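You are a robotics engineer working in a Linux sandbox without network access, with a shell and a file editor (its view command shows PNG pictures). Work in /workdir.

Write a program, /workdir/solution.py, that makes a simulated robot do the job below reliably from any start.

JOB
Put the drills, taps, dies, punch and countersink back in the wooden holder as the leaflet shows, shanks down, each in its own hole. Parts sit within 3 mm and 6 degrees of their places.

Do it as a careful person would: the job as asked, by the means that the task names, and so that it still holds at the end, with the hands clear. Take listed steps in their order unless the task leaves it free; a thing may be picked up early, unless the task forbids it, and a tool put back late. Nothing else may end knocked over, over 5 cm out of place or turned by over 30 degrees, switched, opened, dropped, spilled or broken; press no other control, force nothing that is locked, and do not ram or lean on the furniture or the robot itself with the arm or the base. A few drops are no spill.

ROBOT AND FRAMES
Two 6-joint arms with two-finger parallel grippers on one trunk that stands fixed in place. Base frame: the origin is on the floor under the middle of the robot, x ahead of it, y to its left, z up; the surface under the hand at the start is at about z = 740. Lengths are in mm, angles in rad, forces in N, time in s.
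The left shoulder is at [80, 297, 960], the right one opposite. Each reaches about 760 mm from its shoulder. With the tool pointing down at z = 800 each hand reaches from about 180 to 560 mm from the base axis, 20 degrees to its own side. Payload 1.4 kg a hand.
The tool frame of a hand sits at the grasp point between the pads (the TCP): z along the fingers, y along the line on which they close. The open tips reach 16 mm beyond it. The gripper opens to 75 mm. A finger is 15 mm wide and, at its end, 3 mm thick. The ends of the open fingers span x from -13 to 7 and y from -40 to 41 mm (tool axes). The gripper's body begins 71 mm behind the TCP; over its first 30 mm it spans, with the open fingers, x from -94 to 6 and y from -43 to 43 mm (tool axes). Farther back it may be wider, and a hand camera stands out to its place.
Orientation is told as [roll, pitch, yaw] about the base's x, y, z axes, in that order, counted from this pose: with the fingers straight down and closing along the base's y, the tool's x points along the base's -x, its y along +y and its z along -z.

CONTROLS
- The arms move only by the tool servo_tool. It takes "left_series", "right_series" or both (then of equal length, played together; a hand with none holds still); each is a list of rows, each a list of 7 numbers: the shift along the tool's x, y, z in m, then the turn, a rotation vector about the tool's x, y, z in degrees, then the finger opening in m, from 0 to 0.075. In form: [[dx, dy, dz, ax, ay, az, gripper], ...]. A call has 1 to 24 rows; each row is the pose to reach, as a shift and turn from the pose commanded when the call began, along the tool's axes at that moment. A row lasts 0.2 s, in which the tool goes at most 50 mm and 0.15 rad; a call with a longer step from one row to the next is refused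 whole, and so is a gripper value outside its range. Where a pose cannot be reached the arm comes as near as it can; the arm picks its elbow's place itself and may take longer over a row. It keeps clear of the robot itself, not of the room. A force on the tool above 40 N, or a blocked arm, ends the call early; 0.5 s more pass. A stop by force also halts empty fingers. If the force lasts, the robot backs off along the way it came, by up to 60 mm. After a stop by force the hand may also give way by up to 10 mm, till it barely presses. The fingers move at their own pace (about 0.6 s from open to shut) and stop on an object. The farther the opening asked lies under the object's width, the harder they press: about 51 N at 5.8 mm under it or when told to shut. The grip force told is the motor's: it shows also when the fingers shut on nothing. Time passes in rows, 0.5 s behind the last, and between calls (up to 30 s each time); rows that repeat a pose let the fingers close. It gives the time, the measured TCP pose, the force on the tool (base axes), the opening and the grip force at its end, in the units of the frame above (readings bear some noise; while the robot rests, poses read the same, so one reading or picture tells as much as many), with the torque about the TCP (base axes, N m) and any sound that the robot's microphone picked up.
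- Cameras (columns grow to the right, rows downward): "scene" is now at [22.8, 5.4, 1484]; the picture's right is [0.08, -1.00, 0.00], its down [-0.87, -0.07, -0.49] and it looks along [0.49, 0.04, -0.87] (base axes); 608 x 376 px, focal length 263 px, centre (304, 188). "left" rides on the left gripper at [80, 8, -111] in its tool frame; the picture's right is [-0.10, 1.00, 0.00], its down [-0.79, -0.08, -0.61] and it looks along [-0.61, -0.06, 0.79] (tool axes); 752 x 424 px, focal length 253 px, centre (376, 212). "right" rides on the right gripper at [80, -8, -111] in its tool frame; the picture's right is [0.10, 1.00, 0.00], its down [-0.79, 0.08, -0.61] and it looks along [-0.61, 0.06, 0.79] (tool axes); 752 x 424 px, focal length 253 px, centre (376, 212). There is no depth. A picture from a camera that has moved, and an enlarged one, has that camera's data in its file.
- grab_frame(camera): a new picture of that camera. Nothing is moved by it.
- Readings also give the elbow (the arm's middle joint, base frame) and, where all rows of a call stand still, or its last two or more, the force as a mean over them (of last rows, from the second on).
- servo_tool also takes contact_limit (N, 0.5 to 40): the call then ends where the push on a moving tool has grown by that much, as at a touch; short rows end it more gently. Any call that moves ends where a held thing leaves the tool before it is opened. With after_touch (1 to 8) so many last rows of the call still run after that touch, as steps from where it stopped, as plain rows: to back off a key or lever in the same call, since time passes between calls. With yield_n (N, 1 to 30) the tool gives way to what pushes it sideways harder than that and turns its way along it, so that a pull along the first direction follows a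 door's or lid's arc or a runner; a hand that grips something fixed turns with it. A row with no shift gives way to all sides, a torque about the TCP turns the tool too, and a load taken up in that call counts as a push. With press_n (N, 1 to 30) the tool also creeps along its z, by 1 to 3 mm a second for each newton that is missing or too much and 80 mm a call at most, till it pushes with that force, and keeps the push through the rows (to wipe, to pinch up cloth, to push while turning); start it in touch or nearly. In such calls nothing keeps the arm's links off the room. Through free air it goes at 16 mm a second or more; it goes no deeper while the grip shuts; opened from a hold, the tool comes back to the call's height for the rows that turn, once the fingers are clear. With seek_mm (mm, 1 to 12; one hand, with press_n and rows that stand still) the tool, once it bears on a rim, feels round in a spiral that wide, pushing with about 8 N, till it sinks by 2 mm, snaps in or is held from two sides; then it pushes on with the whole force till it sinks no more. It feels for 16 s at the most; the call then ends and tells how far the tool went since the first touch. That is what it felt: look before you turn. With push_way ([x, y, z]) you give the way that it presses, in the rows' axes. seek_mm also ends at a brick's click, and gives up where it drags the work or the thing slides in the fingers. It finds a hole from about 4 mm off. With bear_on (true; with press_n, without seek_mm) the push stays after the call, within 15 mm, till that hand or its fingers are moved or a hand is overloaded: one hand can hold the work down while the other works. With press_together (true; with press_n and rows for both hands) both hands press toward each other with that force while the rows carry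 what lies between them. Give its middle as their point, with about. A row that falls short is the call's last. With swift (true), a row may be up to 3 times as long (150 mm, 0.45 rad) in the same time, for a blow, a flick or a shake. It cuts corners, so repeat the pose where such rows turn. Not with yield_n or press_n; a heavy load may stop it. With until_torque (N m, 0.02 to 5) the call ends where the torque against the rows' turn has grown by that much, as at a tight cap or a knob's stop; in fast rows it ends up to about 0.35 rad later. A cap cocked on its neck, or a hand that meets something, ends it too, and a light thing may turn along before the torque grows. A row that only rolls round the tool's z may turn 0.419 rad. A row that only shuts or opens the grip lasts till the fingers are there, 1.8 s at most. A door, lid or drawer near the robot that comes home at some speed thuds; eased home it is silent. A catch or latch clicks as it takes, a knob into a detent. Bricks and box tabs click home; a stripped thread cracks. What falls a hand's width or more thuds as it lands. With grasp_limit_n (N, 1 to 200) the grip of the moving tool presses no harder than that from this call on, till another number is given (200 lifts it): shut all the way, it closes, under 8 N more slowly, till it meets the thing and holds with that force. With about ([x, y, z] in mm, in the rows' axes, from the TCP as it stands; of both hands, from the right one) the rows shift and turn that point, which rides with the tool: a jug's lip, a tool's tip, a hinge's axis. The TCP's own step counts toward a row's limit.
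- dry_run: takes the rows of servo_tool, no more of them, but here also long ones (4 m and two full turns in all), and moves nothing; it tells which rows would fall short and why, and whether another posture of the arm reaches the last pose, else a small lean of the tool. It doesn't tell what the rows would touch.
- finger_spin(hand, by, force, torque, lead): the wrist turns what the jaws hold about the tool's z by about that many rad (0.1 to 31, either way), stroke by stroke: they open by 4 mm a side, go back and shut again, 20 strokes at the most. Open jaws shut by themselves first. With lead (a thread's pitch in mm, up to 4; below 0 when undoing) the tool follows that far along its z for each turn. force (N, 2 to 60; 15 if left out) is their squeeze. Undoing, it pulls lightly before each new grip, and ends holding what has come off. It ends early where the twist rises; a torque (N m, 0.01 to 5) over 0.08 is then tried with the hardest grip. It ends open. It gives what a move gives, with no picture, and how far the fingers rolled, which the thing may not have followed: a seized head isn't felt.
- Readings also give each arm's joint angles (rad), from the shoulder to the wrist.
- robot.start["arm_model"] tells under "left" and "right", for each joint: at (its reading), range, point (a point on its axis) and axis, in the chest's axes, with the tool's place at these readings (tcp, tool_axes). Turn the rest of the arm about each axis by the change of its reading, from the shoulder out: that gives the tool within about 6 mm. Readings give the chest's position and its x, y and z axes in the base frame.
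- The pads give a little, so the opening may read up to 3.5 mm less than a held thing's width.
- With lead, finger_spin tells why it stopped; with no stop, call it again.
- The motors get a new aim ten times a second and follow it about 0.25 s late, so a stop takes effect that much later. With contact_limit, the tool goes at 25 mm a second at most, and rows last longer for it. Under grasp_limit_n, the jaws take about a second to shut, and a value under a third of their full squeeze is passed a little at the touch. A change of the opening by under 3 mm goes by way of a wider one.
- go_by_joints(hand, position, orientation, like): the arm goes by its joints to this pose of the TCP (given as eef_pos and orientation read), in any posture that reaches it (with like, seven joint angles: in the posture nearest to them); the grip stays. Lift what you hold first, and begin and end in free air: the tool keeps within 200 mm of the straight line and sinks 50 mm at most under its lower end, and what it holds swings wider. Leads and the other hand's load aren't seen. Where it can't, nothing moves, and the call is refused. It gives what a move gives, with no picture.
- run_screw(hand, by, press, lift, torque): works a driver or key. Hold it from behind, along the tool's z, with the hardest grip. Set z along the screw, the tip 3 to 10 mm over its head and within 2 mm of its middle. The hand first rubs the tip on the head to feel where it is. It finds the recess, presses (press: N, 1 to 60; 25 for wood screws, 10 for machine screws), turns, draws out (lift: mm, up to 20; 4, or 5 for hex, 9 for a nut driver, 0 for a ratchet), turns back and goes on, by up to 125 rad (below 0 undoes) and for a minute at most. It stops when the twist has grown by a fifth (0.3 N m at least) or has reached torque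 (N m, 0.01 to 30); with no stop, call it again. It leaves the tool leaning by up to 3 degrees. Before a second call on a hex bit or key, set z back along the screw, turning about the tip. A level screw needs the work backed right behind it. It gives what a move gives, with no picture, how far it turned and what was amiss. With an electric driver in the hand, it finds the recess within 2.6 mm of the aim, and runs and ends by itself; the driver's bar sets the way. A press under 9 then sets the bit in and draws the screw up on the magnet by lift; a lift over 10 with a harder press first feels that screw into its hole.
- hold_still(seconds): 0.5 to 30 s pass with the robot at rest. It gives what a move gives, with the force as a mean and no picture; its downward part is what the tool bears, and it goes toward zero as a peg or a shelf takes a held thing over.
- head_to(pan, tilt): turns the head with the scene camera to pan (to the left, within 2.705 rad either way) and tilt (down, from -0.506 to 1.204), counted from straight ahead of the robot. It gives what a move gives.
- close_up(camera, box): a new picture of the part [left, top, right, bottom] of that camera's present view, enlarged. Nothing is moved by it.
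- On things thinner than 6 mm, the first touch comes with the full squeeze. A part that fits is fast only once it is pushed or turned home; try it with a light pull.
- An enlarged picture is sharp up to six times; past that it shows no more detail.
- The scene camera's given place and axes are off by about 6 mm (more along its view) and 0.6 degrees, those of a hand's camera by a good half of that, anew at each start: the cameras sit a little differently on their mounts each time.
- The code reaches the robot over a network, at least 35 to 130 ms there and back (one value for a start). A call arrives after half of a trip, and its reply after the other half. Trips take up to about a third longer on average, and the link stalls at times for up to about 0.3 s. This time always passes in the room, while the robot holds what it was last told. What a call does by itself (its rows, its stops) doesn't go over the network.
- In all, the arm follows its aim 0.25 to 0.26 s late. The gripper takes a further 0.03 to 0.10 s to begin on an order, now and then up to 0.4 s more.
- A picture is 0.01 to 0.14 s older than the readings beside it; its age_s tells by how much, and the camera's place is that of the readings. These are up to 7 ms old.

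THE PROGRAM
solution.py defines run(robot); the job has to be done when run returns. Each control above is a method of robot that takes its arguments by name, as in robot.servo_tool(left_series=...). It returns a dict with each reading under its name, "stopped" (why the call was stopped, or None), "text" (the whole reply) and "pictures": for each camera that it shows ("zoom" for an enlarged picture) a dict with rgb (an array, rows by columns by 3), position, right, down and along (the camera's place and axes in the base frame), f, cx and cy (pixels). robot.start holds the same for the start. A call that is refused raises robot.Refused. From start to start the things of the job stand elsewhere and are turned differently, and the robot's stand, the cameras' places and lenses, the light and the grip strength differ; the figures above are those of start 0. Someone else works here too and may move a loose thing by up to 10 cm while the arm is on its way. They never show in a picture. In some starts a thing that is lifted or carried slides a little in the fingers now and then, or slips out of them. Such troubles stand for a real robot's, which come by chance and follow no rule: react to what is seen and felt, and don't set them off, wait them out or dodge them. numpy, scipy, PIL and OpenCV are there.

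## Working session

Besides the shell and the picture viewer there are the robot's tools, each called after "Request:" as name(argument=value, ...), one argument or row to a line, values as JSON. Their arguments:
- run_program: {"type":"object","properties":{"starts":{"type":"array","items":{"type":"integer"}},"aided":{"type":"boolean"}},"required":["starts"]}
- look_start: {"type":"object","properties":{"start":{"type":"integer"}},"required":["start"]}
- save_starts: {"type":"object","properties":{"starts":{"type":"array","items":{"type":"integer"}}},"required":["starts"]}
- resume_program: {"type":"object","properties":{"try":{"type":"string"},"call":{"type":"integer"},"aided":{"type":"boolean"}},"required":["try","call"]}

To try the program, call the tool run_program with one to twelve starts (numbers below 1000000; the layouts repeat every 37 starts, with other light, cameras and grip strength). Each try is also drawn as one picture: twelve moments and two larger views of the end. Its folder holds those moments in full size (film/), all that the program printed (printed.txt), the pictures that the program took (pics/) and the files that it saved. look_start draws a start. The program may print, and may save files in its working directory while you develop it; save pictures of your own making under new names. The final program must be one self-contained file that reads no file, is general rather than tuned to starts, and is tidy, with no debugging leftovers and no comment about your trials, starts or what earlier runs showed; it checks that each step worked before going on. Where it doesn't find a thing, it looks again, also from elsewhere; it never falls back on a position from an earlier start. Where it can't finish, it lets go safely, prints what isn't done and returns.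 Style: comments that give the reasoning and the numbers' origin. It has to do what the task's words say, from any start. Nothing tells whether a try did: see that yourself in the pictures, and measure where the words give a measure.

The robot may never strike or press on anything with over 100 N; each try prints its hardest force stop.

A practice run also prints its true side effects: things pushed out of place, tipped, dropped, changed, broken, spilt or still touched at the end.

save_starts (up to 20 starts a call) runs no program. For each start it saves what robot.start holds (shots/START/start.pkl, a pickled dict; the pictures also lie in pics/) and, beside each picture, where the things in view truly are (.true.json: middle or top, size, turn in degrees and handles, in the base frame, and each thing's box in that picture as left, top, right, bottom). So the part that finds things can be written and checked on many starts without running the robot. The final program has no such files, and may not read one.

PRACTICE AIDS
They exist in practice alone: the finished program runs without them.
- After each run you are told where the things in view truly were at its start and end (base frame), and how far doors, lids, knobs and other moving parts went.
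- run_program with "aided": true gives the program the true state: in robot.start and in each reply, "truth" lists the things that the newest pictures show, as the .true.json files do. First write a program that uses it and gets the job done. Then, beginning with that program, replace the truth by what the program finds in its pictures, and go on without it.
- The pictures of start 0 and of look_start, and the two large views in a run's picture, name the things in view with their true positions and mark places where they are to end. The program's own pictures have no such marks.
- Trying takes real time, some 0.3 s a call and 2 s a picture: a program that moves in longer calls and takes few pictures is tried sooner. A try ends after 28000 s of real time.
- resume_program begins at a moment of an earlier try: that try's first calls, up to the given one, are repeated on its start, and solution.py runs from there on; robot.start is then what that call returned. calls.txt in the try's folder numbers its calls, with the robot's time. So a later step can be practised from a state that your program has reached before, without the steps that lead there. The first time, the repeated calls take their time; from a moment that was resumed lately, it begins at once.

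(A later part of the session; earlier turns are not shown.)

```bash
cd /workdir/dev; cat src/10_geometry.py src/20_edges.py
```

```text
from functools import lru_cache
from itertools import product

import cv2
import numpy as np
from scipy.linalg import block_diag
from scipy.spatial import ConvexHull
from scipy.spatial.distance import cdist
from scipy.spatial.transform import Rotation

UP = np.array([0.0, 0.0, 1.0])
TOOL_DOWN = np.diag([-1.0, 1.0, -1.0])      # the tool's axes at orientation zero


# ---------------------------------------------------------------------------------------
# Poses (4 x 4 matrices, lengths in mm) and convex solids
# ---------------------------------------------------------------------------------------

def frame(axes=None, origin=(0, 0, 0)):
    pose = np.eye(4)
    if axes is not None:
        pose[:3, :3] = axes
    pose[:3, 3] = origin
    return pose


def turn(vector):
    return cv2.Rodrigues(np.asarray(vector, float))[0]


def turn_vector(axes):
    return Rotation.from_matrix(axes).as_rotvec()


def inverse(pose):
    return frame(pose[:3, :3].T, -pose[:3, :3].T @ pose[:3, 3])


def carry(pose, points):
    return np.asarray(points, float) @ pose[:3, :3].T + pose[:3, 3]


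def flat_frame(x, y, z, yaw=0.0):
    return frame(turn([0, 0, yaw]), (x, y, z))


def flat_frames(spots, yaws):
    """flat_frame() for rows of (x, y, z) and their yaws."""
    poses = np.tile(np.eye(4), (len(spots), 1, 1))
    poses[:, 0, 0] = poses[:, 1, 1] = np.cos(yaws)
    poses[:, 1, 0], poses[:, 0, 1] = np.sin(yaws), -np.sin(yaws)
    poses[:, :3, 3] = spots
    return poses


def facing(feet, axes, eye):
    """Poses of round things with these feet and axes, spun so that the eye lies toward their -x."""
    axes = np.broadcast_to(axes, feet.shape)
    across = unit(np.cross(axes, feet - eye))
    poses = np.tile(np.eye(4), (len(feet), 1, 1))
    poses[:, :3] = np.stack([np.cross(across, axes), across, axes, feet], axis=-1)
    return poses


def tilt(pose):
    """Degrees between the pose's z and the vertical."""
    return np.degrees(np.arccos(np.clip(pose[2, 2], -1, 1)))


def lies(pose):
    return bool(tilt(pose) > 45)


def bearing(vectors):
    return np.arctan2(vectors[..., 1], vectors[..., 0])


def nudged(pose, step):
    """The pose shifted by step[:3] and turned about its origin by step[3:] (base axes)."""
    return frame(turn(step[3:]) @ pose[:3, :3], pose[:3, 3] + step[:3])


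def offset(pose, target):
    """The step that nudged() needs to take pose to target."""
    return np.r_[target[:3, 3] - pose[:3, 3], turn_vector(target[:3, :3] @ pose[:3, :3].T)]


def shifted(pose, shift):
    return frame(pose[:3, :3], pose[:3, 3] + shift)


def hand_axes(heading, lean):
    """Tool axes with level jaws: the fingers lean by `lean` degrees from straight down
    toward `heading` (degrees from the base's x); the camera trails behind them."""
    return turn([0, 0, np.radians(heading)]) @ turn([0, -np.radians(lean), 0]) @ TOOL_DOWN


def unit(vectors):
    return vectors / np.maximum(np.linalg.norm(vectors, axis=-1, keepdims=True), 1e-9)


def norm(vector):
    return float(np.linalg.norm(vector))


def ring(count):
    """Level unit vectors all round."""
    angles = (np.arange(count) + 0.5) * 2 * np.pi / count
    return np.c_[np.cos(angles), np.sin(angles), np.zeros(count)]


def lattice(*axes):
    """All combinations of the axes' values, as rows."""
    return np.stack(np.meshgrid(*axes, indexing="ij"), -1).reshape(-1, len(axes)).astype(float)


def steps(half, step):
    """Values from -half to half, zero among them."""
    count = int(half / step + 1e-6)
    return step * np.arange(-count, count + 1)


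class Solid:
    """The convex hull of some corners, kept as its faces' planes."""

    def __init__(self, corners):
        self.corners = np.reshape(corners, (-1, 3))
        planes = np.unique(ConvexHull(self.corners).equations.round(4), axis=0)
        self.normals, self.levels = planes[:, :3], planes[:, 3]
        self.low, self.high = self.corners.min(axis=0), self.corners.max(axis=0)

    def clearance(self, points, enough):
        """The points' least distance from it (a little too small at its edges), up to `enough`."""
        near = points[np.all((points > self.low - enough) & (points < self.high + enough), axis=1)]
        return (near @ self.normals.T + self.levels).max(axis=1).min(initial=enough)

    def hides(self, eye, points, margin=1.0):
        """Whether the lines of sight to the points pass through it, widened by margin."""
        outside = self.normals @ eye + self.levels - margin
        rate = (points - eye) @ self.normals.T
        crossing = -outside / np.where(np.abs(rate) < 1e-9, 1e-9, rate)
        enters = np.where(rate < 0, crossing, 0).max(axis=1)
        return enters < np.where(rate >= 0, crossing, 1).min(axis=1).clip(max=1)


# ---------------------------------------------------------------------------------------
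# Pictures, and matching known edges to them
# ---------------------------------------------------------------------------------------

LIGHT, BLUE, WARM = 0, 1, 2     # channels: brightness, blue (paper on wood), red less blue
ANY = (LIGHT, 0)                # an edge that may show as any change of colour


class View:
    """A picture with its lens. `camera` is the camera's pose, as told until it is fitted."""

    def __init__(self, picture):
        self.rgb = picture["rgb"].astype(np.float32)
        self.size = np.array(self.rgb.shape[1::-1])
        self.f = picture["f"]
        self.centre = np.array([picture["cx"], picture["cy"]]) - 0.5    # in array indices
        axes = np.array([picture["right"], picture["down"], picture["along"]]).T
        self.camera = frame(Rotation.from_matrix(axes).as_matrix(), picture["position"])
        smooth = cv2.GaussianBlur(self.rgb, (0, 0), 0.7)
        self.channels = np.dstack([smooth.mean(axis=2), smooth[..., 2],
                                   smooth[..., 0] - smooth[..., 2]])
        self.covered = np.zeros(self.rgb.shape[:2], np.uint8)

    @property
    def eye(self):
        return self.camera[:3, 3]

    def project(self, points, camera=None):
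        """Pixels of the points; those behind the lens are sent far outside the picture."""
        camera = self.camera if camera is None else camera
        local = (points - camera[:3, 3]) @ camera[:3, :3]
        pixels = self.centre + self.f * local[..., :2] / np.maximum(local[..., 2:], 1.0)
        return np.where(local[..., 2:] > 15, pixels, -1e4)

    def shows(self, pixels, margin=2):
        return np.all((pixels >= margin) & (pixels < self.size - 1 - margin), axis=-1)

    def cover(self, corners):
        """Mark what a convex body hides, so that scan() leaves it out."""
        outline = self.project(corners)
        outline = outline[outline[:, 0] > -1e4].round().astype(np.int32)
        if len(outline) > 2:
            cv2.fillConvexPoly(self.covered, cv2.convexHull(outline), 1)

    def sample(self, pixels):
        if not len(pixels):
            return np.zeros(pixels.shape[:-1] + (3,))
        return cv2.remap(self.channels, pixels.astype(np.float32), None, cv2.INTER_LINEAR,
                         borderMode=cv2.BORDER_REPLICATE)


class Edges:
    """Points on a thing's edges, each with the edge's direction, the way to its inner side,
    the channel that shows it, whether that rises (1) or falls (-1) toward the inside or may
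    do either (0), and a weight."""

    def __init__(self, rows=()):
        self.rows = np.vstack([np.zeros((0, 12)), *rows])
        self.points, self.along, self.inward = np.split(self.rows[:, :9], 3, axis=1)
        self.channel = self.rows[:, 9].astype(int)
        self.rise, self.weight = self.rows[:, 10], self.rows[:, 11]

    def __len__(self):
        return len(self.rows)

    def only(self, keep):
        return Edges([self.rows[keep]])

    def thinned(self, count):
        """About `count` points of equal weight that stand for all."""
        total = np.cumsum(self.weight)
        picks = np.searchsorted(total, (np.arange(count) + 0.5) / count * total[-1])
        return self.only(np.unique(picks))

    def evenly(self, count):
        """About `count` of its points, whatever their weight."""
        return self.only(np.unique(np.linspace(0, len(self) - 1, count).round().astype(int)))

    def placed(self, pose):
        axes = pose[:3, :3].T
        return Edges([np.c_[carry(pose, self.points), self.along @ axes, self.inward @ axes,
                            self.rows[:, 9:]]])


def edge_rows(points, along, inward, sense, weight):
    same = np.ones((len(points), 1))
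    return np.c_[points, same * along, same * inward, same * [*sense, weight]]


def line_edge(start, end, inward, sense, spacing=2.5, weight=1.0):
    start, end = np.asarray(start, float), np.asarray(end, float)
    count = max(2, int(norm(end - start) / spacing))
    share = (np.arange(count)[:, None] + 1.0) / (count + 1)      # corners are left out
    return edge_rows(start + share * (end - start), unit(end - start), inward, sense, weight)


def circle_edge(centre, radius, sense, count, weight=1.0):
    out = ring(count)
    return edge_rows(centre + radius * out, np.cross(UP, out), -out, sense, weight)


def contrast(edges, inner, outer):
    """How well pairs of colours (edge points by samples by channels) suit the edges: as it
    is, and relative to the brightness, so that light and shade count alike."""
    change = inner - outer
    named = np.take_along_axis(change, edges.channel[:, None, None], 2)[..., 0]
    rise = edges.rise[:, None]
    change = np.where(rise == 0, np.hypot(change[..., LIGHT], change[..., WARM]), named * rise)
    return change, change / ((inner + outer)[..., LIGHT] / 2 + 20)


def scan(view, edges, poses, width, toll=0.0):
    """Score many poses of a thing, from about 0 to 1, by the colours `width` mm to both sides
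    of its edges. That finds it from up to `width` off, as a start for fit_edges()."""
    covered = cv2.dilate(view.covered, np.ones((5, 5), np.uint8))
    colours = np.where(covered[..., None], np.nan, view.channels)
    colours = np.pad(colours, ((1, 1), (1, 1), (0, 0)), constant_values=np.nan)
    lens = np.array([[view.f, 0, view.centre[0] + 1.5], [0, view.f, view.centre[1] + 1.5], [0, 0, 1]])
    lens = lens @ inverse(view.camera)[:3]
    sides = [np.c_[edges.points + s * width * edges.inward, np.ones(len(edges))] for s in (1, -1)]
    scores = []
    for batch in np.array_split(poses, 1 + len(poses) * len(edges) // 200000):
        matrices = (lens @ batch).transpose(1, 2, 0).astype(np.float32)
        pair = []
        for points in sides:
            across, down, depth = points.astype(np.float32) @ matrices
            depth = np.maximum(depth, 1e-3)
            pair.append(colours[np.clip(down / depth, 0, view.size[1] + 1).astype(int),
                                np.clip(across / depth, 0, view.size[0] + 1).astype(int)])
        # Grain and stains give contrasts of some 0.03; a true edge's is mostly over 0.2.
        fits = np.clip(contrast(edges, *pair)[1] / 0.2, -1, 1) - 0.15 * (edges.rise == 0)[:, None]
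        scores.append(np.sign(edges.weight) @ np.nan_to_num(fits - toll) / max(len(edges), 1))
    return np.concatenate(scores)


def find_edges(view, edges, camera, reach):
    """Search `reach` pixels to both sides of each edge point. Gives the pixels found, the
    edges' normals there, how far off they lay, and weights that are zero where nothing shows."""
    pixels = view.project(edges.points, camera)
    along = view.project(edges.points + 0.1 * edges.along, camera) - pixels
    inward = view.project(edges.points + 0.1 * edges.inward, camera) - pixels
    normals = unit(along[:, ::-1] * [1, -1])
    normals *= np.where(np.sum(normals * inward, 1) < 0, -1, 1)[:, None]
    way = steps(reach + 0.5, 0.5)
    spots = pixels[:, None] + way[None, :, None] * normals[:, None]
    slope, relative = contrast(edges, *(view.sample(spots + s * normals[:, None]) for s in (1.1, -1.1)))
    peak = (slope[:, 1:-1] >= slope[:, :-2]) & (slope[:, 1:-1] > slope[:, 2:])
    favour = np.exp(-0.5 * (way[1:-1] / reach) ** 2)
    best = np.argmax(np.where(peak, relative[:, 1:-1] * favour, -1), axis=1)
    index = np.arange(len(best))
    before, top, after = (slope[index, best + k] for k in range(3))
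    fine = 0.25 * (before - after) / np.minimum(before - 2 * top + after, -1e-6)
    off = way[best + 1] + np.clip(fine, -0.25, 0.25)
    found = pixels + off[:, None] * normals
    # Grain and wood figure give slopes up to about 0.035; true edges 0.1 and more.
    weights = np.clip((relative[index, best + 1] - 0.035) / 0.1, 0, 1) * peak[index, best] * view.shows(found)
    return found, normals, off, weights * edges.weight


def fit_edges(sightings, place, start, prior, first, guess=None):
    """Fit parameters so that the edges of each (view, edges) meet the picture's. place(parameters)
    gives the camera's pose in the frame of each; prior is the inverse covariance round `start`.
    The search begins `first` pixels of a plain picture wide, from the cameras `guess` if given.
    Gives the parameters, their covariance, and for each sighting the share of edges met."""
    views, models = zip(*sightings)
    owner = np.concatenate([np.full(len(edges), index) for index, edges in enumerate(models)])
    # Blur makes bright things look a pixel or so too wide: each sighting may swell or shrink.
    count, swell = len(start), np.eye(len(models))[owner]
    start, prior = np.r_[start, np.zeros(len(models))], block_diag(prior, np.eye(len(models)))
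    values = start
    for reaches in np.geomspace([first * v.f / 253 for v in views], [1.7 + v.f / 1000 for v in views], 4):
        cameras, guess, reach = guess or place(values[:count]), None, reaches[owner]
        hits = map(find_edges, views, models, cameras, reaches)
        found, normals, off, weights = (np.concatenate(column) for column in zip(*hits))

        def misses(trial):
            pixels = map(View.project, views, [edges.points for edges in models], place(trial[:count]))
            return np.sum((np.vstack(list(pixels)) - found) * normals, axis=1) + swell @ trial[count:]

        miss = misses(values)
        slopes = np.array([misses(values + 1e-5 * e) - miss for e in np.eye(len(values))]).T / 1e-5
        for _ in range(4):
            robust = weights / (1 + (off / (0.35 * reach)) ** 2) ** 2
            # Neighbouring points err alike, so each counts as good to one pixel only.
            information = prior + slopes.T @ (robust[:, None] * slopes)
            step = -np.linalg.solve(information, slopes.T @ (robust * miss) + prior @ (values - start))
            values = values + step
            off = miss = miss + slopes @ step
    wanted = np.concatenate([edges.weight for edges in models])
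    met = np.minimum(2 * weights, wanted) * (np.abs(miss) < 0.5 * reach)
    return values[:count], np.linalg.inv(information)[:count, :count], met @ swell / (wanted @ swell)
```

```bash
cd /workdir/dev; cat src/30_things.py
```

```text
# ---------------------------------------------------------------------------------------
# The things of the job, measured in enlarged pictures. Heights count from the bench.
# ---------------------------------------------------------------------------------------

BENCH_Z = 740.0

# The holder's frame: origin under the M8 tap's hole, x toward the leaflet, y to the left.
COLUMNS = (0.0, -46.0, -98.0, -156.0, -210.0)
DRILL_ROW, TAP_ROW, DIE_ROW = 42.0, 0.0, -48.0
UPPER_TIER, LOWER_TIER = 31.0, 19.0
HOLDER_LEFT, HOLDER_RIGHT = 25.8, -233.9
HOLDER_FRONT, HOLDER_STEP, HOLDER_BACK = -86.0, -20.0, 61.7
CHAMFER = 1.1                               # at the mouth of every hole and pocket
BORE_PLAY, POCKET_PLAY = 0.72, 1.47         # on the diameter
BORE_FLOOR, POCKET_FLOOR = 8.0, 14.0
LABELS = (                                  # x, y, height, size along x, size along y
    *((25.3, y, UPPER_TIER, 9.3, 20.1) for y in COLUMNS[:4]),
    *((-78.2, y, LOWER_TIER, 12.2, 30.1) for y in COLUMNS[:4]),
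    (25.3, COLUMNS[4], UPPER_TIER, 9.3, 32.2), (-12.8, COLUMNS[4], UPPER_TIER, 9.3, 22.2))

# The wash rack's frame: origin under its middle, x along it. Each of its holes is bored for
# one shank, so a part's hole belongs to the rack's shape.
RACK_LENGTH, RACK_WIDTH = 216.0, 80.0
RACK_TOP, RACK_FLOOR, RACK_PLAY = 25.0, 5.0, 1.6

# The leaflet's frame: origin in the middle of its lower edge. It leans back by 15 degrees.
LEAFLET_WIDTH, LEAFLET_HEIGHT, LEAFLET_LEAN, LEAFLET_DEPTH = 420.0, 295.0, 79.0, 121.0

# A finger's sections in the tool's axes: z, how far it reaches toward -x, its thickness.
FINGER = ((16, -6, 3), (0, -23, 7), (-25, -49, 12), (-48, -80, 21), (-55, -98, 24), (-68, -98, 24))
FINGER_BACK = 6.5                           # the straight edge that faces the camera


def block(x, y, z):
    """The 2 x 2 x 2 corners of a box (or one layer of them)."""
    return np.array([[[(a, b, c) for b in y] for a in x] for c in z], float)


def gripper_blocks(gap):
    """The gripper as convex blocks: ten of the fingers, then the body, its two motors, the
    camera and its stalk."""
    blocks = [np.concatenate([block((reach, FINGER_BACK), (s * gap / 2, s * (gap / 2 + thick)), (z,))
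                              for z, reach, thick in FINGER[i:i + 2]])
              for i in range(len(FINGER) - 1) for s in (-1, 1)]
    camera = [[[(x, y, z) for y in (-24, 24)] for x, z in pair]
              for pair in (((86, -111), (100, -129)), ((69, -124), (82, -142)))]
    return blocks + [block((-100, 6), (-43, 43), (-62, -92)), block((-77, -17), (-30, 30), (-92, -200)),
                     block((-130, -77), (-30, 30), (-130, -190)), np.array(camera, float),
                     block((-17, 70), (-14, 14), (-118, -134))]


@lru_cache(maxsize=None)
def gripper_solids(gap):
    return [Solid(corners) for corners in gripper_blocks(gap)]


@lru_cache(maxsize=None)
def gripper_skin(gap):
    """Points on the gripper's surface, closest at the fingers' ends."""
    points = []
    for index, corners in enumerate(gripper_blocks(gap)):
        spacing = 5 if index < 4 else 12
        inner = True
        for axis in range(3):
            low, high = np.split(corners, 2, axis)
            count = 2 + int(np.linalg.norm(high - low, axis=-1).max() / spacing)
            share = np.linspace(0, 1, count).reshape([-1 if a == axis else 1 for a in range(4)])
            corners = low + share * (high - low)
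            inner = inner & (share > 0) & (share < 1)
        points.append(corners[~inner[..., 0]])
    return np.vstack(points)


def finger_edges(gap):
    """The ends of the open fingers as their own camera sees them, in the tool's frame."""
    rows = []
    for s in (-1, 1):
        inner, out, dark = s * (gap / 2 + 0.1), np.array([0, s, 0]), (LIGHT, -1)
        rows += [line_edge((6, inner, 16), (6, inner + 2.6 * s, 16), (0, 0, -1), dark, 0.4),
                 line_edge((6, inner + 2.7 * s, 16), (6, inner + 5.5 * s, 0), -out, dark, 1),
                 line_edge((6, inner, 16.4), (-4.5, inner, 16.4), out, dark, 1),
                 line_edge((-6.5, inner, 15), (-15.5, inner, 5), out, dark, 1)]
    return Edges(rows)


def top_rim(left, right, front, back, height, eye, against, sides="fblr", spacing=6.0):
    """The rim of a block's top. Where it hides the side under it, it stands against the
    background in the sense `against`; elsewhere the top is the brighter face."""
    rows = []
    for side, start, end, inward in (("f", (front, left), (front, right), (1, 0, 0)),
                                     ("b", (back, left), (back, right), (-1, 0, 0)),
                                     ("l", (front, left), (back, left), (0, -1, 0)),
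                                     ("r", (front, right), (back, right), (0, 1, 0))):
        if side in sides:
            hidden = (eye[:2] - start) @ inward[:2] > 0
            rows.append(line_edge((*start, height), (*end, height), inward,
                                  against if hidden else (LIGHT, 1), spacing))
    return rows


def doubt(level, height=0.01, tilt=1e-4, yaw=1e-4):
    """The covariance of a step for nudged(), from standard deviations in mm and rad."""
    return np.diag([level, level, height, tilt, tilt, yaw]) ** 2


class Thing:
    """Something with a pose (None while unknown), that pose's covariance, convex solids, and
    edges(eye), which gives what shows from an eye in its own frame."""
    pose = None
    spread = None
    solids = ()

    def marks(self, eye):
        """The edges by which scan() tells it from other things."""
        return self.edges(eye)


class Surroundings(Thing):
    """What lies round the holder, in its frame: the bench, the walls to the left and behind, the
    door's lever, and on the right, past the yellow line, the neighbour's parts and leaflet."""
    solids = [Solid(block(*box)) for box in (
        ((-400, 400), (-900, 600), (-100, 0)), ((-700, 400), (410, 600), (0, 800)),
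        ((230, 400), (-900, 600), (0, 800)), ((-450, -270), (360, 600), (240, 320)),
        ((-220, 400), (-900, -485), (0, 42)), ((70, 400), (-900, -500), (0, 300)))]


class Leaflet(Thing):
    solids = [Solid([(x, y, z) for y in (-LEAFLET_WIDTH / 2, LEAFLET_WIDTH / 2)
                     for x, z in ((0, 0), (LEAFLET_LEAN, LEAFLET_HEIGHT), (LEAFLET_DEPTH, 0))])]
    votes = 0.0     # for each pose that it may have, summed over the pictures

    def edges(self, eye):
        """Its face's rim: brighter than the wall, and warmer than the bench."""
        top, half = np.array([LEAFLET_LEAN, 0, LEAFLET_HEIGHT]), np.array([0, LEAFLET_WIDTH / 2, 0])
        rows = [line_edge(-half, half, unit(top), (WARM, 1), 12),
                line_edge(top - half, top + half, -unit(top), (LIGHT, 1), 12)]
        rows += [line_edge(s * half + 0.2 * top, s * half + top, (0, -s, 0), (LIGHT, 1), 6) for s in (-1, 1)]
        return Edges(rows)


class Holder(Thing):
    def __init__(self, parts):
        self.parts = parts
        width = (HOLDER_RIGHT, HOLDER_LEFT)
        self.solids = [Solid(block((HOLDER_STEP, HOLDER_BACK), width, (0, UPPER_TIER))),
                       Solid(block((HOLDER_FRONT, HOLDER_STEP), width, (0, LOWER_TIER)))]

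    def edges(self, eye):
        rows = []
        for x, y, z, deep, wide in LABELS:
            for s in (-1, 1):
                rows += [line_edge((x + s * deep / 2, y - wide / 2, z), (x + s * deep / 2, y + wide / 2, z),
                                   (-s, 0, 0), (BLUE, 1)),
                         line_edge((x - deep / 2, y + s * wide / 2, z), (x + deep / 2, y + s * wide / 2, z),
                                   (0, -s, 0), (BLUE, 1))]
        for part in self.parts:
            if part.place != "seat":
                play, count = (POCKET_PLAY, 24) if part.kind == "die" else (BORE_PLAY, 16)
                rows.append(circle_edge(part.seat - CHAMFER * UP, part.shank + play / 2, (LIGHT, -1), count))
        sides = (HOLDER_LEFT, HOLDER_RIGHT)
        rows += top_rim(*sides, HOLDER_STEP, HOLDER_BACK, UPPER_TIER, eye, (WARM, 1))
        rows += top_rim(*sides, HOLDER_FRONT, HOLDER_STEP, LOWER_TIER, eye, (WARM, 1), "flr")
        return Edges(rows)

    @staticmethod
    def outline():
        """For a first, coarse search: wood inside its rim and none outside, from any side."""
        above = np.array([-30.0, -100.0, 500.0])
        return Edges(top_rim(HOLDER_LEFT, HOLDER_RIGHT, HOLDER_FRONT, HOLDER_BACK, LOWER_TIER, above,
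                             (WARM, 1), spacing=18))


class Rack(Thing):
    def __init__(self, parts):
        self.parts = [part for part in parts if part.slot is not None]
        self.solids = [Solid(block(np.array([-0.5, 0.5]) * RACK_LENGTH, np.array([-0.5, 0.5]) * RACK_WIDTH,
                                   (0, RACK_TOP)))]

    def edges(self, eye):
        rows = top_rim(RACK_WIDTH / 2, -RACK_WIDTH / 2, -RACK_LENGTH / 2, RACK_LENGTH / 2, RACK_TOP,
                       eye, ANY, spacing=4.0)
        for part in self.parts:
            mouth = part.slot + (RACK_TOP - RACK_FLOOR) * UP
            rim = circle_edge(mouth, part.shank + RACK_PLAY / 2, (LIGHT, -1), 12)
            rows.append(rim[(rim[:, :3] - mouth) @ (eye - mouth) > 0] if part.place == "rack" else rim)
        return Edges(rows)

    def marks(self, eye):
        """Its top is warmer in colour than the bench, and its holes are dark."""
        above = np.array([0.0, 0.0, 500.0])
        rows = top_rim(RACK_WIDTH / 2, -RACK_WIDTH / 2, -RACK_LENGTH / 2, RACK_LENGTH / 2, RACK_TOP,
                       above, (WARM, 1), spacing=16)
        rows += [circle_edge(part.slot + (RACK_TOP - RACK_FLOOR) * UP, 5.0, (LIGHT, -1), 4)
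                 for part in self.parts]
        return Edges(rows)


class Part(Thing):
    """A round part, in a frame with the origin in the middle of its foot and z along it.
    outline lists (height, radius); up to the height `plain` it is a smooth cylinder. seat is
    the mouth of its hole in the holder's frame, slot its foot's place in the rack's."""

    def __init__(self, name, kind, outline, plain, row, column, slot=None):
        self.name, self.kind, self.plain = name, kind, plain
        self.outline = np.array(outline, float)
        self.length, self.radius = self.outline[-1, 0], self.outline[:, 1].max()
        self.shank = self.outline[0, 1]
        self.seat = np.array([row, COLUMNS[column], LOWER_TIER if kind == "die" else UPPER_TIER])
        self.depth = self.seat[2] - (POCKET_FLOOR if kind == "die" else BORE_FLOOR)
        self.slot = None if slot is None else np.array([*slot, RACK_FLOOR])
        self.racked = kind not in ("die", "countersink")      # where it is at first
        self.place = None       # "rack", "loose", "hand", "seat", or None while it is missing
        self.last = None        # where its middle was when it went missing
        self.solids = [Solid(self.rings(self.outline[i:i + 2, 0])) for i in range(len(outline) - 1)
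                       if self.outline[i + 1, 0] - self.outline[i, 0] > 1]
        self.skin = self.rings(np.unique(np.r_[self.outline[:, 0], np.arange(0, self.length, 6)]))

    def middle(self, pose):
        return carry(pose, self.length / 2 * UP)

    def forget(self):
        """It is not where it was thought to be."""
        self.last, self.place, self.pose = self.middle(self.pose), None, None

    def radius_at(self, height):
        return np.interp(height, *self.outline.T)

    def rings(self, heights):
        angles = np.arange(12) * np.pi / 6
        return np.array([(self.radius_at(h) * np.cos(a), self.radius_at(h) * np.sin(a), h)
                         for h in heights for a in angles])

    def edges(self, eye):
        """Its outline as seen from the eye, and the whole rim of a die's face."""
        side = np.cross(UP, unit(eye * [1, 1, 0]))
        sense = (LIGHT, -1) if self.kind == "drill" else ANY    # drills are nearly black
        heights = np.unique(np.r_[self.outline[:, 0], self.plain])
        rows = [line_edge(*(h * UP + s * self.radius_at(h) * side for h in (low, high)), -s * side, sense, 1.5)
                for low, high in zip(heights, heights[1:]) if high - low > 3 for s in (-1, 1)]
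        faces = np.diff(np.vstack([(0, 0), self.outline, (self.length, 0)]), axis=0)
        for (height, radius), *pair in zip(self.outline, faces, faces[1:]):
            if height and self.kind == "die":
                rows.append(circle_edge((height - 0.3) * UP, radius - 0.25, sense, 48))     # chamfered
            elif not height or radius == self.radius:
                # A rim stands against the background where just one of its two faces shows.
                rim = circle_edge(height * UP, radius, sense, 48 if radius > 8 else 24)
                sight = eye - rim[:, :3]
                lower, upper = (rise * np.sum(sight * rim[:, 6:9], 1) + flare * sight[:, 2] < 0 for rise, flare in pair)
                rim[:, 8] = np.sign(pair[0][0] - pair[1][0]) * -1
                rows.append(rim[lower != upper])
        rows = np.vstack(rows)
        rows = rows[~np.any([solid.hides(eye, rows[:, :3], -0.5) for solid in self.solids], axis=0)]
        across = unit(np.cross(rows[:, :3] - eye, rows[:, 3:6]))
        rows[:, 6:9] = across * np.sign(np.sum(across * rows[:, 6:9], 1))[:, None]
        if self.kind in ("drill", "tap"):
            rows[rows[:, 2] > self.plain, 11] = 0.15    # flutes and threads make a ragged edge
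        return Edges([rows])

    def profile(self, eye):
        """Its edges, and for a tap, whose bright shank mirrors the background and so hardly shows,
        also lines along the shank on which no thread must be found."""
        rows = [self.edges(eye).rows]
        if self.kind == "tap":
            for swing in (-0.6, 0, 0.6):
                face = self.shank * turn(swing * UP) @ unit(eye * [1, 1, 0])
                rows.append(line_edge(face + (self.plain - 18) * UP, face + (self.plain - 1) * UP, 0.8 * UP, ANY, 1.2, -1))
        return Edges(rows)

    def marks(self, eye):
        """A die may be darker or brighter than the bench, but its cut-out is dark. The
        countersink is gold."""
        rows = self.edges(eye).thinned(36).rows
        if self.kind == "die":
            return Edges([rows, circle_edge(self.length * UP, 0.55 * self.radius, (LIGHT, -1), 12)])
        if self.kind == "countersink":
            rows[:, 9:11] = WARM, 1
        return Edges([rows])

    def warmth(self, view, poses):
        """How much redder than blue its middle half looks at each pose, for its brightness."""
        heights = np.array([[0.25], [0.5], [0.7]]) * self.length
        pixels = view.project(poses[:, None, :3, 3] + heights * poses[:, None, :3, 2])
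        across, down = np.clip(pixels + 0.5, 0, view.size - 1).astype(int).T
        colours = view.channels[down, across].mean(axis=0)
        return colours[:, WARM] / (colours[:, LIGHT] + 20)

    def flanks(self, sunk):
        """Its sides and ends from its -x side and somewhat above, with its foot `sunk` in a hole."""
        sense = (LIGHT, -1) if self.kind == "drill" else ANY
        heights = np.linspace(sunk + 4, self.length - 4, 9)
        rows = [edge_rows(np.c_[0 * heights, s * self.radius_at(heights), heights], UP, (0, -s, 0), sense, 1)
                for s in (-1, 1)]
        for height, s in ((self.length - 1, -1), (0, 1))[:1 if sunk else 2]:
            end = (-0.5 * s * self.radius_at(height), 0, height)
            rows.append(edge_rows(np.array([end] * 3), (0, 1, 0), (s, 0, 1.4 * s), sense, 1))
        return Edges(rows)

    def roughness(self, view, pose, shows):
        """How much more the brightness changes along its flutes or thread than along the same
        stretch from its other end, as a logarithm. shows(points) tells which can be seen."""
        pose = facing(pose[None, :3, 3], pose[:3, 2], view.eye)[0]
        lag = 0.7 if self.kind == "tap" else 0.6 * self.radius     # half a thread's or a flute's width
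        heights, swings = lattice(np.arange(max(self.plain, self.length / 2) + 2, self.length - 5, 0.3), steps(0.6, 0.3)).T
        changes = []
        for stretch in (heights, self.length - lag - heights):
            points = carry(pose, np.c_[-self.shank * np.cos(swings), self.shank * np.sin(swings), stretch])
            points = points[shows(points)]
            if len(points) < 0.3 * len(heights):
                return 0.0
            lower, upper = (view.sample(view.project(points + s * lag * pose[:3, 2])[None])[0, :, LIGHT] for s in (0, 1))
            changes.append(np.median(np.abs(upper - lower) / (upper + lower + 40)) + 0.004)
        return np.log(changes[0] / changes[1])

    def off_colour(self, view, poses):
        """Which of the poses do not have its colour: red or gold, else that of steel."""
        if self.kind == "die":
            return 0.0
        warmth = self.warmth(view, poses)
        return warmth < 0.45 if self.kind in ("punch", "countersink") else warmth > 0.38

    def looks_right(self, view, pose):
        """Whether what has this part's outline at pose also has its cut-out, or its colour."""
        def colours(height, radii):
            points = np.vstack([circle_edge(height * UP, r * self.radius, ANY, 24)[:, :3] for r in radii])
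            return view.sample(view.project(carry(pose, points))[None])[0]

        if self.kind == "die":
            if unit(view.eye - carry(pose, self.length * UP)) @ pose[:3, 2] < 0.12:
                return True     # its face is seen edge on
            face, middle = colours(self.length, (0.75, 0.85)), colours(self.length, (0.25, 0.35, 0.45, 0.55))
            trace("die", np.percentile(middle[:, LIGHT], 15) / np.median(face[:, LIGHT]))
            return np.percentile(middle[:, LIGHT], 15) < 0.75 * np.median(face[:, LIGHT])
        head = np.median(colours(self.plain + 6, (0.3, 0.6)), axis=0)
        trace("gold", head[WARM] / head[LIGHT])
        return self.kind != "countersink" or head[WARM] > 0.6 * head[LIGHT]


def make_parts():
    """The parts in the order of the leaflet's steps."""
    def drill(column, width, length, slot):
        outline = [(0, width / 2), (length - 0.3 * width, width / 2), (length, 0.5)]
        return Part(f"{width} mm drill", "drill", outline, 0.4 * length, DRILL_ROW, column, slot)

    def tap(column, width, shank, neck, length, slot):
        outline = [(0, shank / 2), (neck, shank / 2), (neck + 0.1, width / 2), (length, width / 2)]
        return Part(f"M{width} tap", "tap", outline, neck, TAP_ROW, column, slot)

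    def die(column, thread, width, height):
        outline = [(0, width / 2), (height, width / 2)]
        return Part(f"M{thread} die", "die", outline, height, DIE_ROW, column)

    return [drill(3, 14, 107, (-88, 21)), drill(2, 10.2, 89, (88, 21)),
            drill(1, 8.5, 79, (-44, -21)), drill(0, 6.8, 74, (44, -21)),
            Part("punch", "punch", [(0, 5), (63, 5), (89, 1)], 63, DRILL_ROW, 4, (0, 21)),
            tap(3, 16, 12, 41, 80, (0, -21)), tap(2, 12, 9, 45, 75, (88, -21)),
            tap(1, 10, 7, 45, 70, (44, 21)), tap(0, 8, 6, 34, 56, (-44, 21)),
            Part("countersink", "countersink", [(0, 5), (35.5, 5), (38, 10), (44, 10), (54, 1)],
                 35.5, TAP_ROW, 4, (-88, -21)),
            die(3, 16, 45, 18), die(2, 12, 38, 14), die(1, 10, 30, 11), die(0, 8, 25, 9)]
```

```bash
cd /workdir/dev; cat src/40_arm.py src/55_strays.py
```

```text
# ---------------------------------------------------------------------------------------
# An arm: its kinematics, the error of its readings, and moves that allow for its friction
# ---------------------------------------------------------------------------------------

JOINTS = [0, 1, 3, 4, 5, 6]     # the third of the seven listed joints is a dummy
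# How far each joint trails its aim when it has been moving (rad), from slow ramps up and down.
# The shoulder's share grows with its load, so it is given per 500 mm of reach.
TRAIL = np.array([0.0045, 0.018, 0.008, 0.006, 0.008, 0.009])
ROW_MM, ROW_RAD = 32.0, 0.10    # under the limits of a row, with room for the trail
# The readings are off by some degrees in the joints, and the holder's place, from which all
# else is counted, by a centimetre or two.
FIRST_SPREAD = np.diag([0.03, 0.02, 0.02, 0.04, 0.04, 0.03, 15, 15, 5]) ** 2
# What the arm keeps clear of, as dry_run tells it, in the chest's axes: a box and the shoulders.
TRUNK = [block((-300, 162), (-420, 420), (-500, -90)),
         *([(58 + 62 * np.cos(a), y + 62 * np.sin(a), z) for a in np.arange(12) * np.pi / 6 for z in (-200, 120)]
           for y in (-298, 298))]
LINK_BALLS, LINK_RADIUS = 14, 48.0
GRIPPER_BALLS = np.array([(10, 0, 30, 30), (0, 0, -10, 45), (-45, 0, -65, 70), (-47, 0, -130, 45),
                          (-90, 0, -160, 55), (30, 0, -125, 20), (85, 0, -125, 30)], float)


class Setback(Exception):
    """A step did not work out; what is known of the things has been brought up to date."""


class Arm:
    """The true pose is taken as that of the read joint angles plus six offsets, and a shift of
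    the arm's base. These nine errors are a Kalman state which every picture corrects."""

    def __init__(self, robot, side):
        self.robot, self.side = robot, side
        start = robot.start
        model = start["arm_model"][side]
        chest = frame(np.array(start["chest axes"]).T, start["chest position"])
        self.home = np.array(model["at"])[JOINTS]
        self.limits = np.array(model["range"])[JOINTS]
        self.limits[2, 0] = 0.4         # a straighter elbow adds no reach and steers badly
        self.points = carry(chest, np.array(model["point"])[JOINTS])
        self.axes = unit(np.array(model["axis"])[JOINTS] @ chest[:3, :3].T)
        self.tool = chest @ frame(Rotation.from_matrix(np.array(model["tool_axes"]).T).as_matrix(),
                                  model["tcp"])
        self.base = self.points[0]
        self.trunk = [Solid(carry(chest, corners)) for corners in TRUNK]
        self.error, self.spread = np.zeros(9), FIRST_SPREAD.copy()
        self.angles = self.home.copy()
        self.take(start)
        self.aim = self.angles.copy()   # joint angles of the commanded pose
        self.opening = self.gap
        self.mount = self.told_mount = inverse(self.told) @ View(start["pictures"][side]).camera
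        self.mount_share = 0.0
        self.load = self.hold = None    # the part in the fingers, and its pose in the tool's frame

    def forward(self, angles):
        """The tool's pose, and each joint's axis and a point on it."""
        axes, origin = np.eye(3), np.zeros(3)
        ways, pivots = np.empty((6, 3)), np.empty((6, 3))
        for i, angle in enumerate(angles - self.home):
            ways[i], pivots[i] = axes @ self.axes[i], axes @ self.points[i] + origin
            axes = axes @ turn(self.axes[i] * angle)
            origin = pivots[i] - axes @ self.points[i]
        return frame(axes, origin) @ self.tool, ways, pivots

    def backward(self, pose, guess):
        """Joint angles for a pose by damped Newton steps, and whether they reach it."""
        angles, scale = np.array(guess, float), np.array([1, 1, 1, 250, 250, 250])
        for _ in range(20):
            now, ways, pivots = self.forward(angles)
            miss = np.r_[pose[:3, 3] - now[:3, 3],
                         cv2.Rodrigues(pose[:3, :3] @ now[:3, :3].T)[0][:, 0]] * scale
            if norm(miss) < 0.02:
                return angles, True
            slopes = np.vstack([np.cross(ways, now[:3, 3] - pivots).T, ways.T]) * scale[:, None]
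            step = np.linalg.solve(slopes.T @ slopes + 4 * np.eye(6), slopes.T @ miss)
            angles += step * min(1, 0.5 / np.abs(step).max())
            angles[2] = max(angles[2], 0.25)        # keeps the elbow up
        return angles, False

    def heading_to(self, point):
        """The direction from the arm's base to a point, in degrees."""
        return np.degrees(bearing(point - self.base))

    def angles_for(self, pose, guess=None):
        """The readings at which the tool truly is at pose, and the room left to the joints'
        ends (rad; negative if it cannot be reached)."""
        if guess is None:
            swing = np.radians(self.heading_to(pose[:3, 3]) - self.heading_to(self.tool[:3, 3]))
            guess = np.array([self.home[0] + self.axes[0, 2] * swing, 0.7, 1.2, 1.0, np.pi / 2, 0.0])
        angles, reached = self.backward(shifted(pose, -self.error[6:]), guess + self.error[:6])
        angles -= self.error[:6]
        room = min((angles - self.limits[:, 0]).min(), (self.limits[:, 1] - angles).min())
        return angles, room if reached else -1.0

    def pose(self, error=None):
        """Where the tool truly is."""
        error = self.error if error is None else error
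        return shifted(self.forward(self.angles + error[:6])[0], error[6:])

    def pose_at(self, angles):
        """Where the tool truly is at these readings."""
        return shifted(self.forward(angles + self.error[:6])[0], self.error[6:])

    def balls(self, angles):
        """Centres and radii of balls that hold the arm: its links first, then the gripper."""
        pose, _, pivots = self.forward(angles + self.error[:6])
        links = [np.linspace(pivots[i], pivots[i + 1], LINK_BALLS // 2) for i in (1, 2)]
        centres = np.vstack([*links, carry(pose, GRIPPER_BALLS[:, :3])]) + self.error[6:]
        return centres, np.r_[np.full(LINK_BALLS, LINK_RADIUS), GRIPPER_BALLS[:, 3]]

    def off_trunk(self, angles, opening, enough):
        """The gripper's distance from the trunk, which the robot judges by its readings."""
        skin = carry(self.forward(angles)[0], gripper_skin(round(opening)))
        return min(solid.clearance(skin, enough) for solid in self.trunk)

    def doubt_at(self, point):
        """The covariance of where a fixed point seems to be from this hand."""
        _, ways, pivots = self.forward(self.angles)
        slopes = np.c_[np.cross(ways, point - pivots).T, np.eye(3)]
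        return slopes @ self.spread @ slopes.T

    def camera(self, error=None):
        return self.pose(error) @ self.mount

    def note(self, told, guess):
        """Note a reading of the pose, which tells the joint angles finer than they are read."""
        angles = self.backward(told, guess)[0]
        # The offsets drift with posture and load, and backlash shifts them at each reversal.
        moved = np.abs(angles - self.angles)
        drift = 0.003 * min(1.0, moved.max() / 0.01) + 0.01 * np.minimum(moved, 1.0)
        self.spread[:6, :6] += np.diag(drift ** 2)
        self.told, self.angles = told, angles

    def take(self, reply):
        side = self.side
        axes = Rotation.from_euler("xyz", reply[side + "_orientation"]).as_matrix() @ TOOL_DOWN
        self.note(frame(axes, reply[side + "_eef_pos"]), np.array(reply[side + "_joint angles"])[JOINTS])
        self.gap = reply[side + "_finger_gap"]
        self.force = np.array(reply[side + "_force"])
        self.stopped = reply["stopped"] or ("out of reach" in reply["text"] and "out of reach")

    def trail(self):
        reach = norm((self.told[:3, 3] - self.base)[:2])
        return TRAIL * [1, np.clip(reach / 500, 0.5, 1.3), 1, 1, 1, 1]

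    def play(self, aims, opening=None, **options):
        """Send joint aims as rows of servo_tool."""
        self.opening = self.opening if opening is None else opening
        begin = inverse(self.forward(self.aim)[0])
        moves = [begin @ self.forward(aim)[0] for aim in aims]
        rows = [[*(move[:3, 3] / 1000).tolist(), *np.degrees(turn_vector(move[:3, :3])).tolist(),
                 float(np.clip(self.opening, 0, 75)) / 1000] for move in moves]
        try:
            self.take(self.robot.servo_tool(**{self.side + "_series": rows}, **options))
        except self.robot.Refused as refusal:
            raise Setback(f"a move of the {self.side} arm was refused: {refusal}") from refusal
        self.aim = aims[-1].copy()

    def move(self, *targets, opening=None, row_mm=ROW_MM, touching=False, **options):
        """Take the tool on straight lines through the true poses `targets`. Each joint is aimed
        ahead by its trail, in the direction in which it is going. False if it was stopped."""
        trail = self.trail()
        lead = np.clip(self.aim - self.angles, -trail, trail)
        angles, turning_point, aims = self.angles, self.angles.copy(), []
        going = np.zeros(6)
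        for pose in poses_along([self.pose(), *targets], row_mm):
            angles = self.angles_for(pose, angles)[0]
            change = angles - turning_point
            moves = np.abs(change) > 0.0015         # less than that is lost in stick and slip
            going = np.where(moves, np.sign(change), going)
            turning_point = np.where(moves, angles, turning_point)
            aims.append(angles + np.where(going != 0, going * trail, lead))
        # After a push the commanded pose lies beyond the tool, which lengthens the first step.
        lag = len(poses_along([self.forward(self.aim)[0], self.forward(aims[0])[0]], ROW_MM + 10, 0.13))
        aims[:1] = np.linspace(self.aim, aims[0], lag + 1)[1:]
        for first in range(0, len(aims), 24):
            self.play(aims[first:first + 24], opening, **options)
            if self.stopped:
                self.aim = self.angles.copy()
                return False
        if not touching:
            # The commanded pose cannot be read. In free air a joint that has moved lies about
            # its trail behind it, which keeps the estimate from wandering.
            self.aim += 0.6 * np.abs(going) * (self.angles + going * trail - self.aim)
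            self.aim = np.clip(self.aim, self.angles - 1.8 * trail, self.angles + 1.8 * trail)
        return True

    def grip(self, opening, rows=2, **options):
        self.play([self.aim] * rows, opening, **options)

    def picture(self, at=None, zoom=1):
        """A view from this hand's camera, enlarged round the point `at`, placed as well as known."""
        if zoom == 1:
            view = View(self.robot.grab_frame(camera=self.side)["pictures"][self.side])
        else:
            whole = View(self.robot.start["pictures"][self.side])
            size = np.round(whole.size / zoom)
            corner = np.clip(np.round(whole.project(at, self.camera()) - size / 2), 0, whole.size - size)
            box = [int(value) for value in (*corner, *(corner + size))]
            view = View(self.robot.close_up(camera=self.side, box=box)["pictures"]["zoom"])
        self.note(view.camera @ inverse(self.told_mount), self.angles)      # it may have crept
        view.camera = self.camera()
        return view

    def find_fingers(self):
        """Correct the camera's place on the hand by where it shows the open fingers' ends,
        unless they have shown well before."""
        if self.mount_share > 0.75:
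            return
        view = self.picture(carry(self.pose(), (0, 0, 16)), 4)
        told = self.told_mount
        view.camera, edges = told, finger_edges(self.gap)
        shifts = lattice(steps(11, 1), steps(11, 1), steps(18, 2)) @ told[:3, :3].T
        guess = shifts[np.argmax(scan(view, edges, flat_frames(shifts, 0), 1.0))]
        shift, _, shares = fit_edges([(view, edges)], lambda shift: [shifted(told, -shift)], np.zeros(3),
                                     np.eye(3) / 5 ** 2, 2, [shifted(told, -guess)])
        trace("fingers", self.side, shift, shares)
        if shares[0] > max(0.5, self.mount_share):
            self.mount, self.mount_share = shifted(self.told_mount, -shift), shares[0]


def poses_along(corners, row_mm, row_rad=ROW_RAD):
    """Poses on the straight lines from the first of the corners through the others."""
    poses = []
    for start, end in zip(corners, corners[1:]):
        step = offset(start, end)
        count = int(np.ceil(max(norm(step[:3]) / row_mm, norm(step[3:]) / row_rad, 1)))
        poses += [nudged(start, step * i / count) for i in range(1, count + 1)]
    return poses




# ---------------------------------------------------------------------------------------
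# Finding a part that has fallen or been pushed
# ---------------------------------------------------------------------------------------

STRAY_RANGE = 180.0     # a peg that topples off the rack can roll about this far


def free_holes(bench, part):
    """The floor, depth and radius of each empty hole into which the part can fall."""
    holes = [(bench.home_of(other), other.depth, other.shank + BORE_PLAY / 2) for other in bench.parts
             if other.place != "seat" and (other is part or "die" not in (other.kind, part.kind))]
    holes += [(carry(bench.rack.pose, other.slot), RACK_TOP - RACK_FLOOR, other.shank + RACK_PLAY / 2)
              for other in bench.rack.parts if other.place != "rack" and part.kind != "die"]
    return [hole for hole in holes if hole[2] > part.shank]


def in_holes(bench, part):
    """Feet and axes of the part in those holes, leaning as far as they let it."""
    leans = np.vstack([np.zeros(3), ring(6) / 2, ring(12)])
    return np.transpose([(floor - (radius - part.shank) * lean, unit(2 * (radius - part.shank) * lean + depth * UP))
                         for floor, depth, radius in free_holes(bench, part) for lean in leans], (1, 0, 2))


def standing(bench, part, spots):
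    """Feet and axes of the part standing on whatever is at these spots."""
    rims = spots[:, None] + 0.9 * part.shank * ring(6)
    return np.c_[spots[:, :2], bench.surface(rims).max(axis=1)], UP


def lying(bench, part, spots, yaws):
    """Feet and axes of the part lying with its middle over each spot and toward each yaw. It comes
    to rest on that pair of points, one on either half, which holds its middle highest."""
    ways = np.tile(np.c_[np.cos(yaws), np.sin(yaws), 0 * yaws], (len(spots), 1))
    spots = np.repeat(spots, len(yaws), axis=0)
    along = np.array([-0.48, -0.3, -0.1, 0.1, 0.26, 0.48]) * part.length
    lowest = bench.surface(spots[:, None] + along[:, None] * ways[:, None]) + part.radius_at(along + part.length / 2)
    first, second = lattice(range(3), range(3, 6)).T.astype(int)
    slopes = (lowest[:, second] - lowest[:, first]) / (along[second] - along[first])
    middles = lowest[:, first] - slopes * along[first]
    best = np.arange(len(spots)), middles.argmax(axis=1)
    axes = unit(ways + slopes[best][:, None] * UP)
    return np.c_[spots[:, :2], middles[best]] - part.length / 2 * axes, axes


def cover_known(bench, view):
    """Cover what could pass for a peg: the grippers, the leaflet, the pegs whose place is known,
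    and the sides of the holder and the rack, which show as dark bands."""
    bench.cover_grippers(view)
    for thing in bench.things()[1:]:
        if thing in (bench.holder, bench.rack):
            eye = carry(inverse(thing.pose), view.eye)
            for solid, floor in zip(thing.solids[::-1], (0, LOWER_TIER)):
                for normal, level in zip(solid.normals, solid.levels):
                    if abs(normal[2]) < 0.1 and normal @ eye + level > 0:
                        side = solid.corners[np.abs(solid.corners @ normal + level) < 0.1]
                        view.cover(carry(thing.pose, np.maximum(side, (-np.inf, -np.inf, floor * (normal[0] < -0.9)))))
        else:
            view.cover(carry(thing.pose, np.vstack([solid.corners for solid in thing.solids])))


def evidence(bench, views, part, rests, width, sunk):
    """How much the views speak for each of these rests. What is hidden counts neither way."""
    feet, axes = rests
    middles, total = feet + (part.length + sunk) / 2 * axes, 0.0
    for view in views:
        poses = facing(feet, axes, view.eye)
        eye = carry(inverse(poses[len(poses) // 2]), view.eye)
        marks = part.marks(eye) if part.kind == "die" else part.flanks(sunk)
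        scores = scan(view, marks, poses, width, toll=0.45) - 0.4 * part.off_colour(view, poses)
        total += scores * bench.in_sight(view.eye, middles, bench.parts + bench.arms)
    return total


def likely_rests(bench, views, part, centre):
    """The poses round `centre` at which the views suggest the part, with their scores."""
    def best(rests, count, width, sunk=0.0):
        poses = facing(*rests, views[0].eye) @ frame(None, part.length / 2 * UP)
        found = peaks(poses, evidence(bench, views, part, rests, width, sunk), count, 12)
        return [(score, middle @ frame(None, -part.length / 2 * UP)) for score, middle in found]

    def spots(middle, half, step):
        grid = lattice(steps(half, step), steps(half, step), [0])
        return middle + grid[np.linalg.norm(grid, axis=1) <= 1.1 * half]

    seen = spots(centre, STRAY_RANGE, 4)
    found = best(in_holes(bench, part), 2, 1.8, part.depth)
    for _, pose in best(standing(bench, part, seen), 3, 2.5):
        found += best(standing(bench, part, spots(pose[:3, 3], 4, 1)), 1, 1.8)
    if part.kind != "die":
        for _, pose in best(lying(bench, part, seen, np.radians(np.arange(0, 360, 7.5))), 6, 2.8):
            near = spots(carry(pose, part.length / 2 * UP), 8, 1)
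            found += best(lying(bench, part, near, bearing(pose[:3, 2]) + np.radians(steps(8, 2))), 1, 1.8)
    return found


def refine(bench, views, part, pose):
    """Fit the part to enlarged views from a pose that is a few mm and degrees off. Gives how
    well it suits them, from about 0 to 1, and the pose."""
    sunk = max(bench.surface(pose[None, :3, 3])[0] - pose[2, 3], 0) if not lies(pose) else 0
    sunk *= sunk > 10
    leans = lattice(steps(0.12, 0.03), steps(0.12, 0.03), [1])
    shifts = lattice(steps(3, 1), steps(3, 1), steps(2, 2) if sunk or part.kind == "die" else steps(8, 1))
    for width in (1.5, 1.0):
        middles = part.middle(pose) + shifts @ pose[:3, :3].T
        rests = middles - part.length / 2 * pose[:3, 2], pose[:3, 2]
        middle = middles[np.argmax(evidence(bench, views, part, rests, width, sunk) - 0.003 * np.abs(shifts).sum(1))]
        axes = unit(leans @ pose[:3, :3].T)
        rests = middle - part.length / 2 * axes, axes
        scores = evidence(bench, views, part, rests, width, sunk) - 0.1 * np.abs(leans[:, :2]).sum(1)
        pose = facing(*rests, views[0].eye)[np.argmax(scores)]
    pose, _, share, shown = bench.measure(views, part, pose, doubt(1.5, 1.5, 0.04, 0.04), 1.5, slack=0.5)
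    rough = 0.0
    if part.kind in ("drill", "tap") and lies(pose):
        rough = sum(part.roughness(view, pose, lambda points: view.shows(view.project(points))
                                   & bench.in_sight(view.eye, points)) for view in views)
    trace("refine", carry(inverse(bench.holder.pose), part.middle(pose)).round(), round(tilt(pose)), round(np.degrees(bearing(pose[:3, 2]))), np.array([scores.max(), share, shown, rough]))
    return scores.max() + 0.5 * share + 0.15 * np.clip(rough, -2, 1), pose


def find_stray(bench, lookers, part, centre):
    """Search round `centre` with the cameras of these arms. Gives the part's pose, or None."""
    def look(*enlarged):
        views = [bench.look(arm, *enlarged) for arm in lookers]
        for view in views:
            cover_known(bench, view)
        return views

    likely = sorted(likely_rests(bench, look(), part, centre), key=lambda entry: -entry[0])
    spots, close, found = [], [], [(0.6, None)]
    for score, pose in likely[:9]:
        if score < likely[0][0] - 0.45:
            break
        middle = part.middle(pose)
        near = [views for spot, views in zip(spots, close) if norm(spot - middle) < 25]
        if not near:
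            spots.append(middle)
            close.append(look(middle, 3.5))
        ends = [pose]
        if part.kind in ("drill", "tap") and lies(pose):
            ends.append(pose @ frame(turn([np.pi, 0, 0]), part.length * UP))
        found += [refine(bench, (near or close)[-1], part, pose) for pose in ends]
    return max(found, key=lambda entry: entry[0])[1]
```

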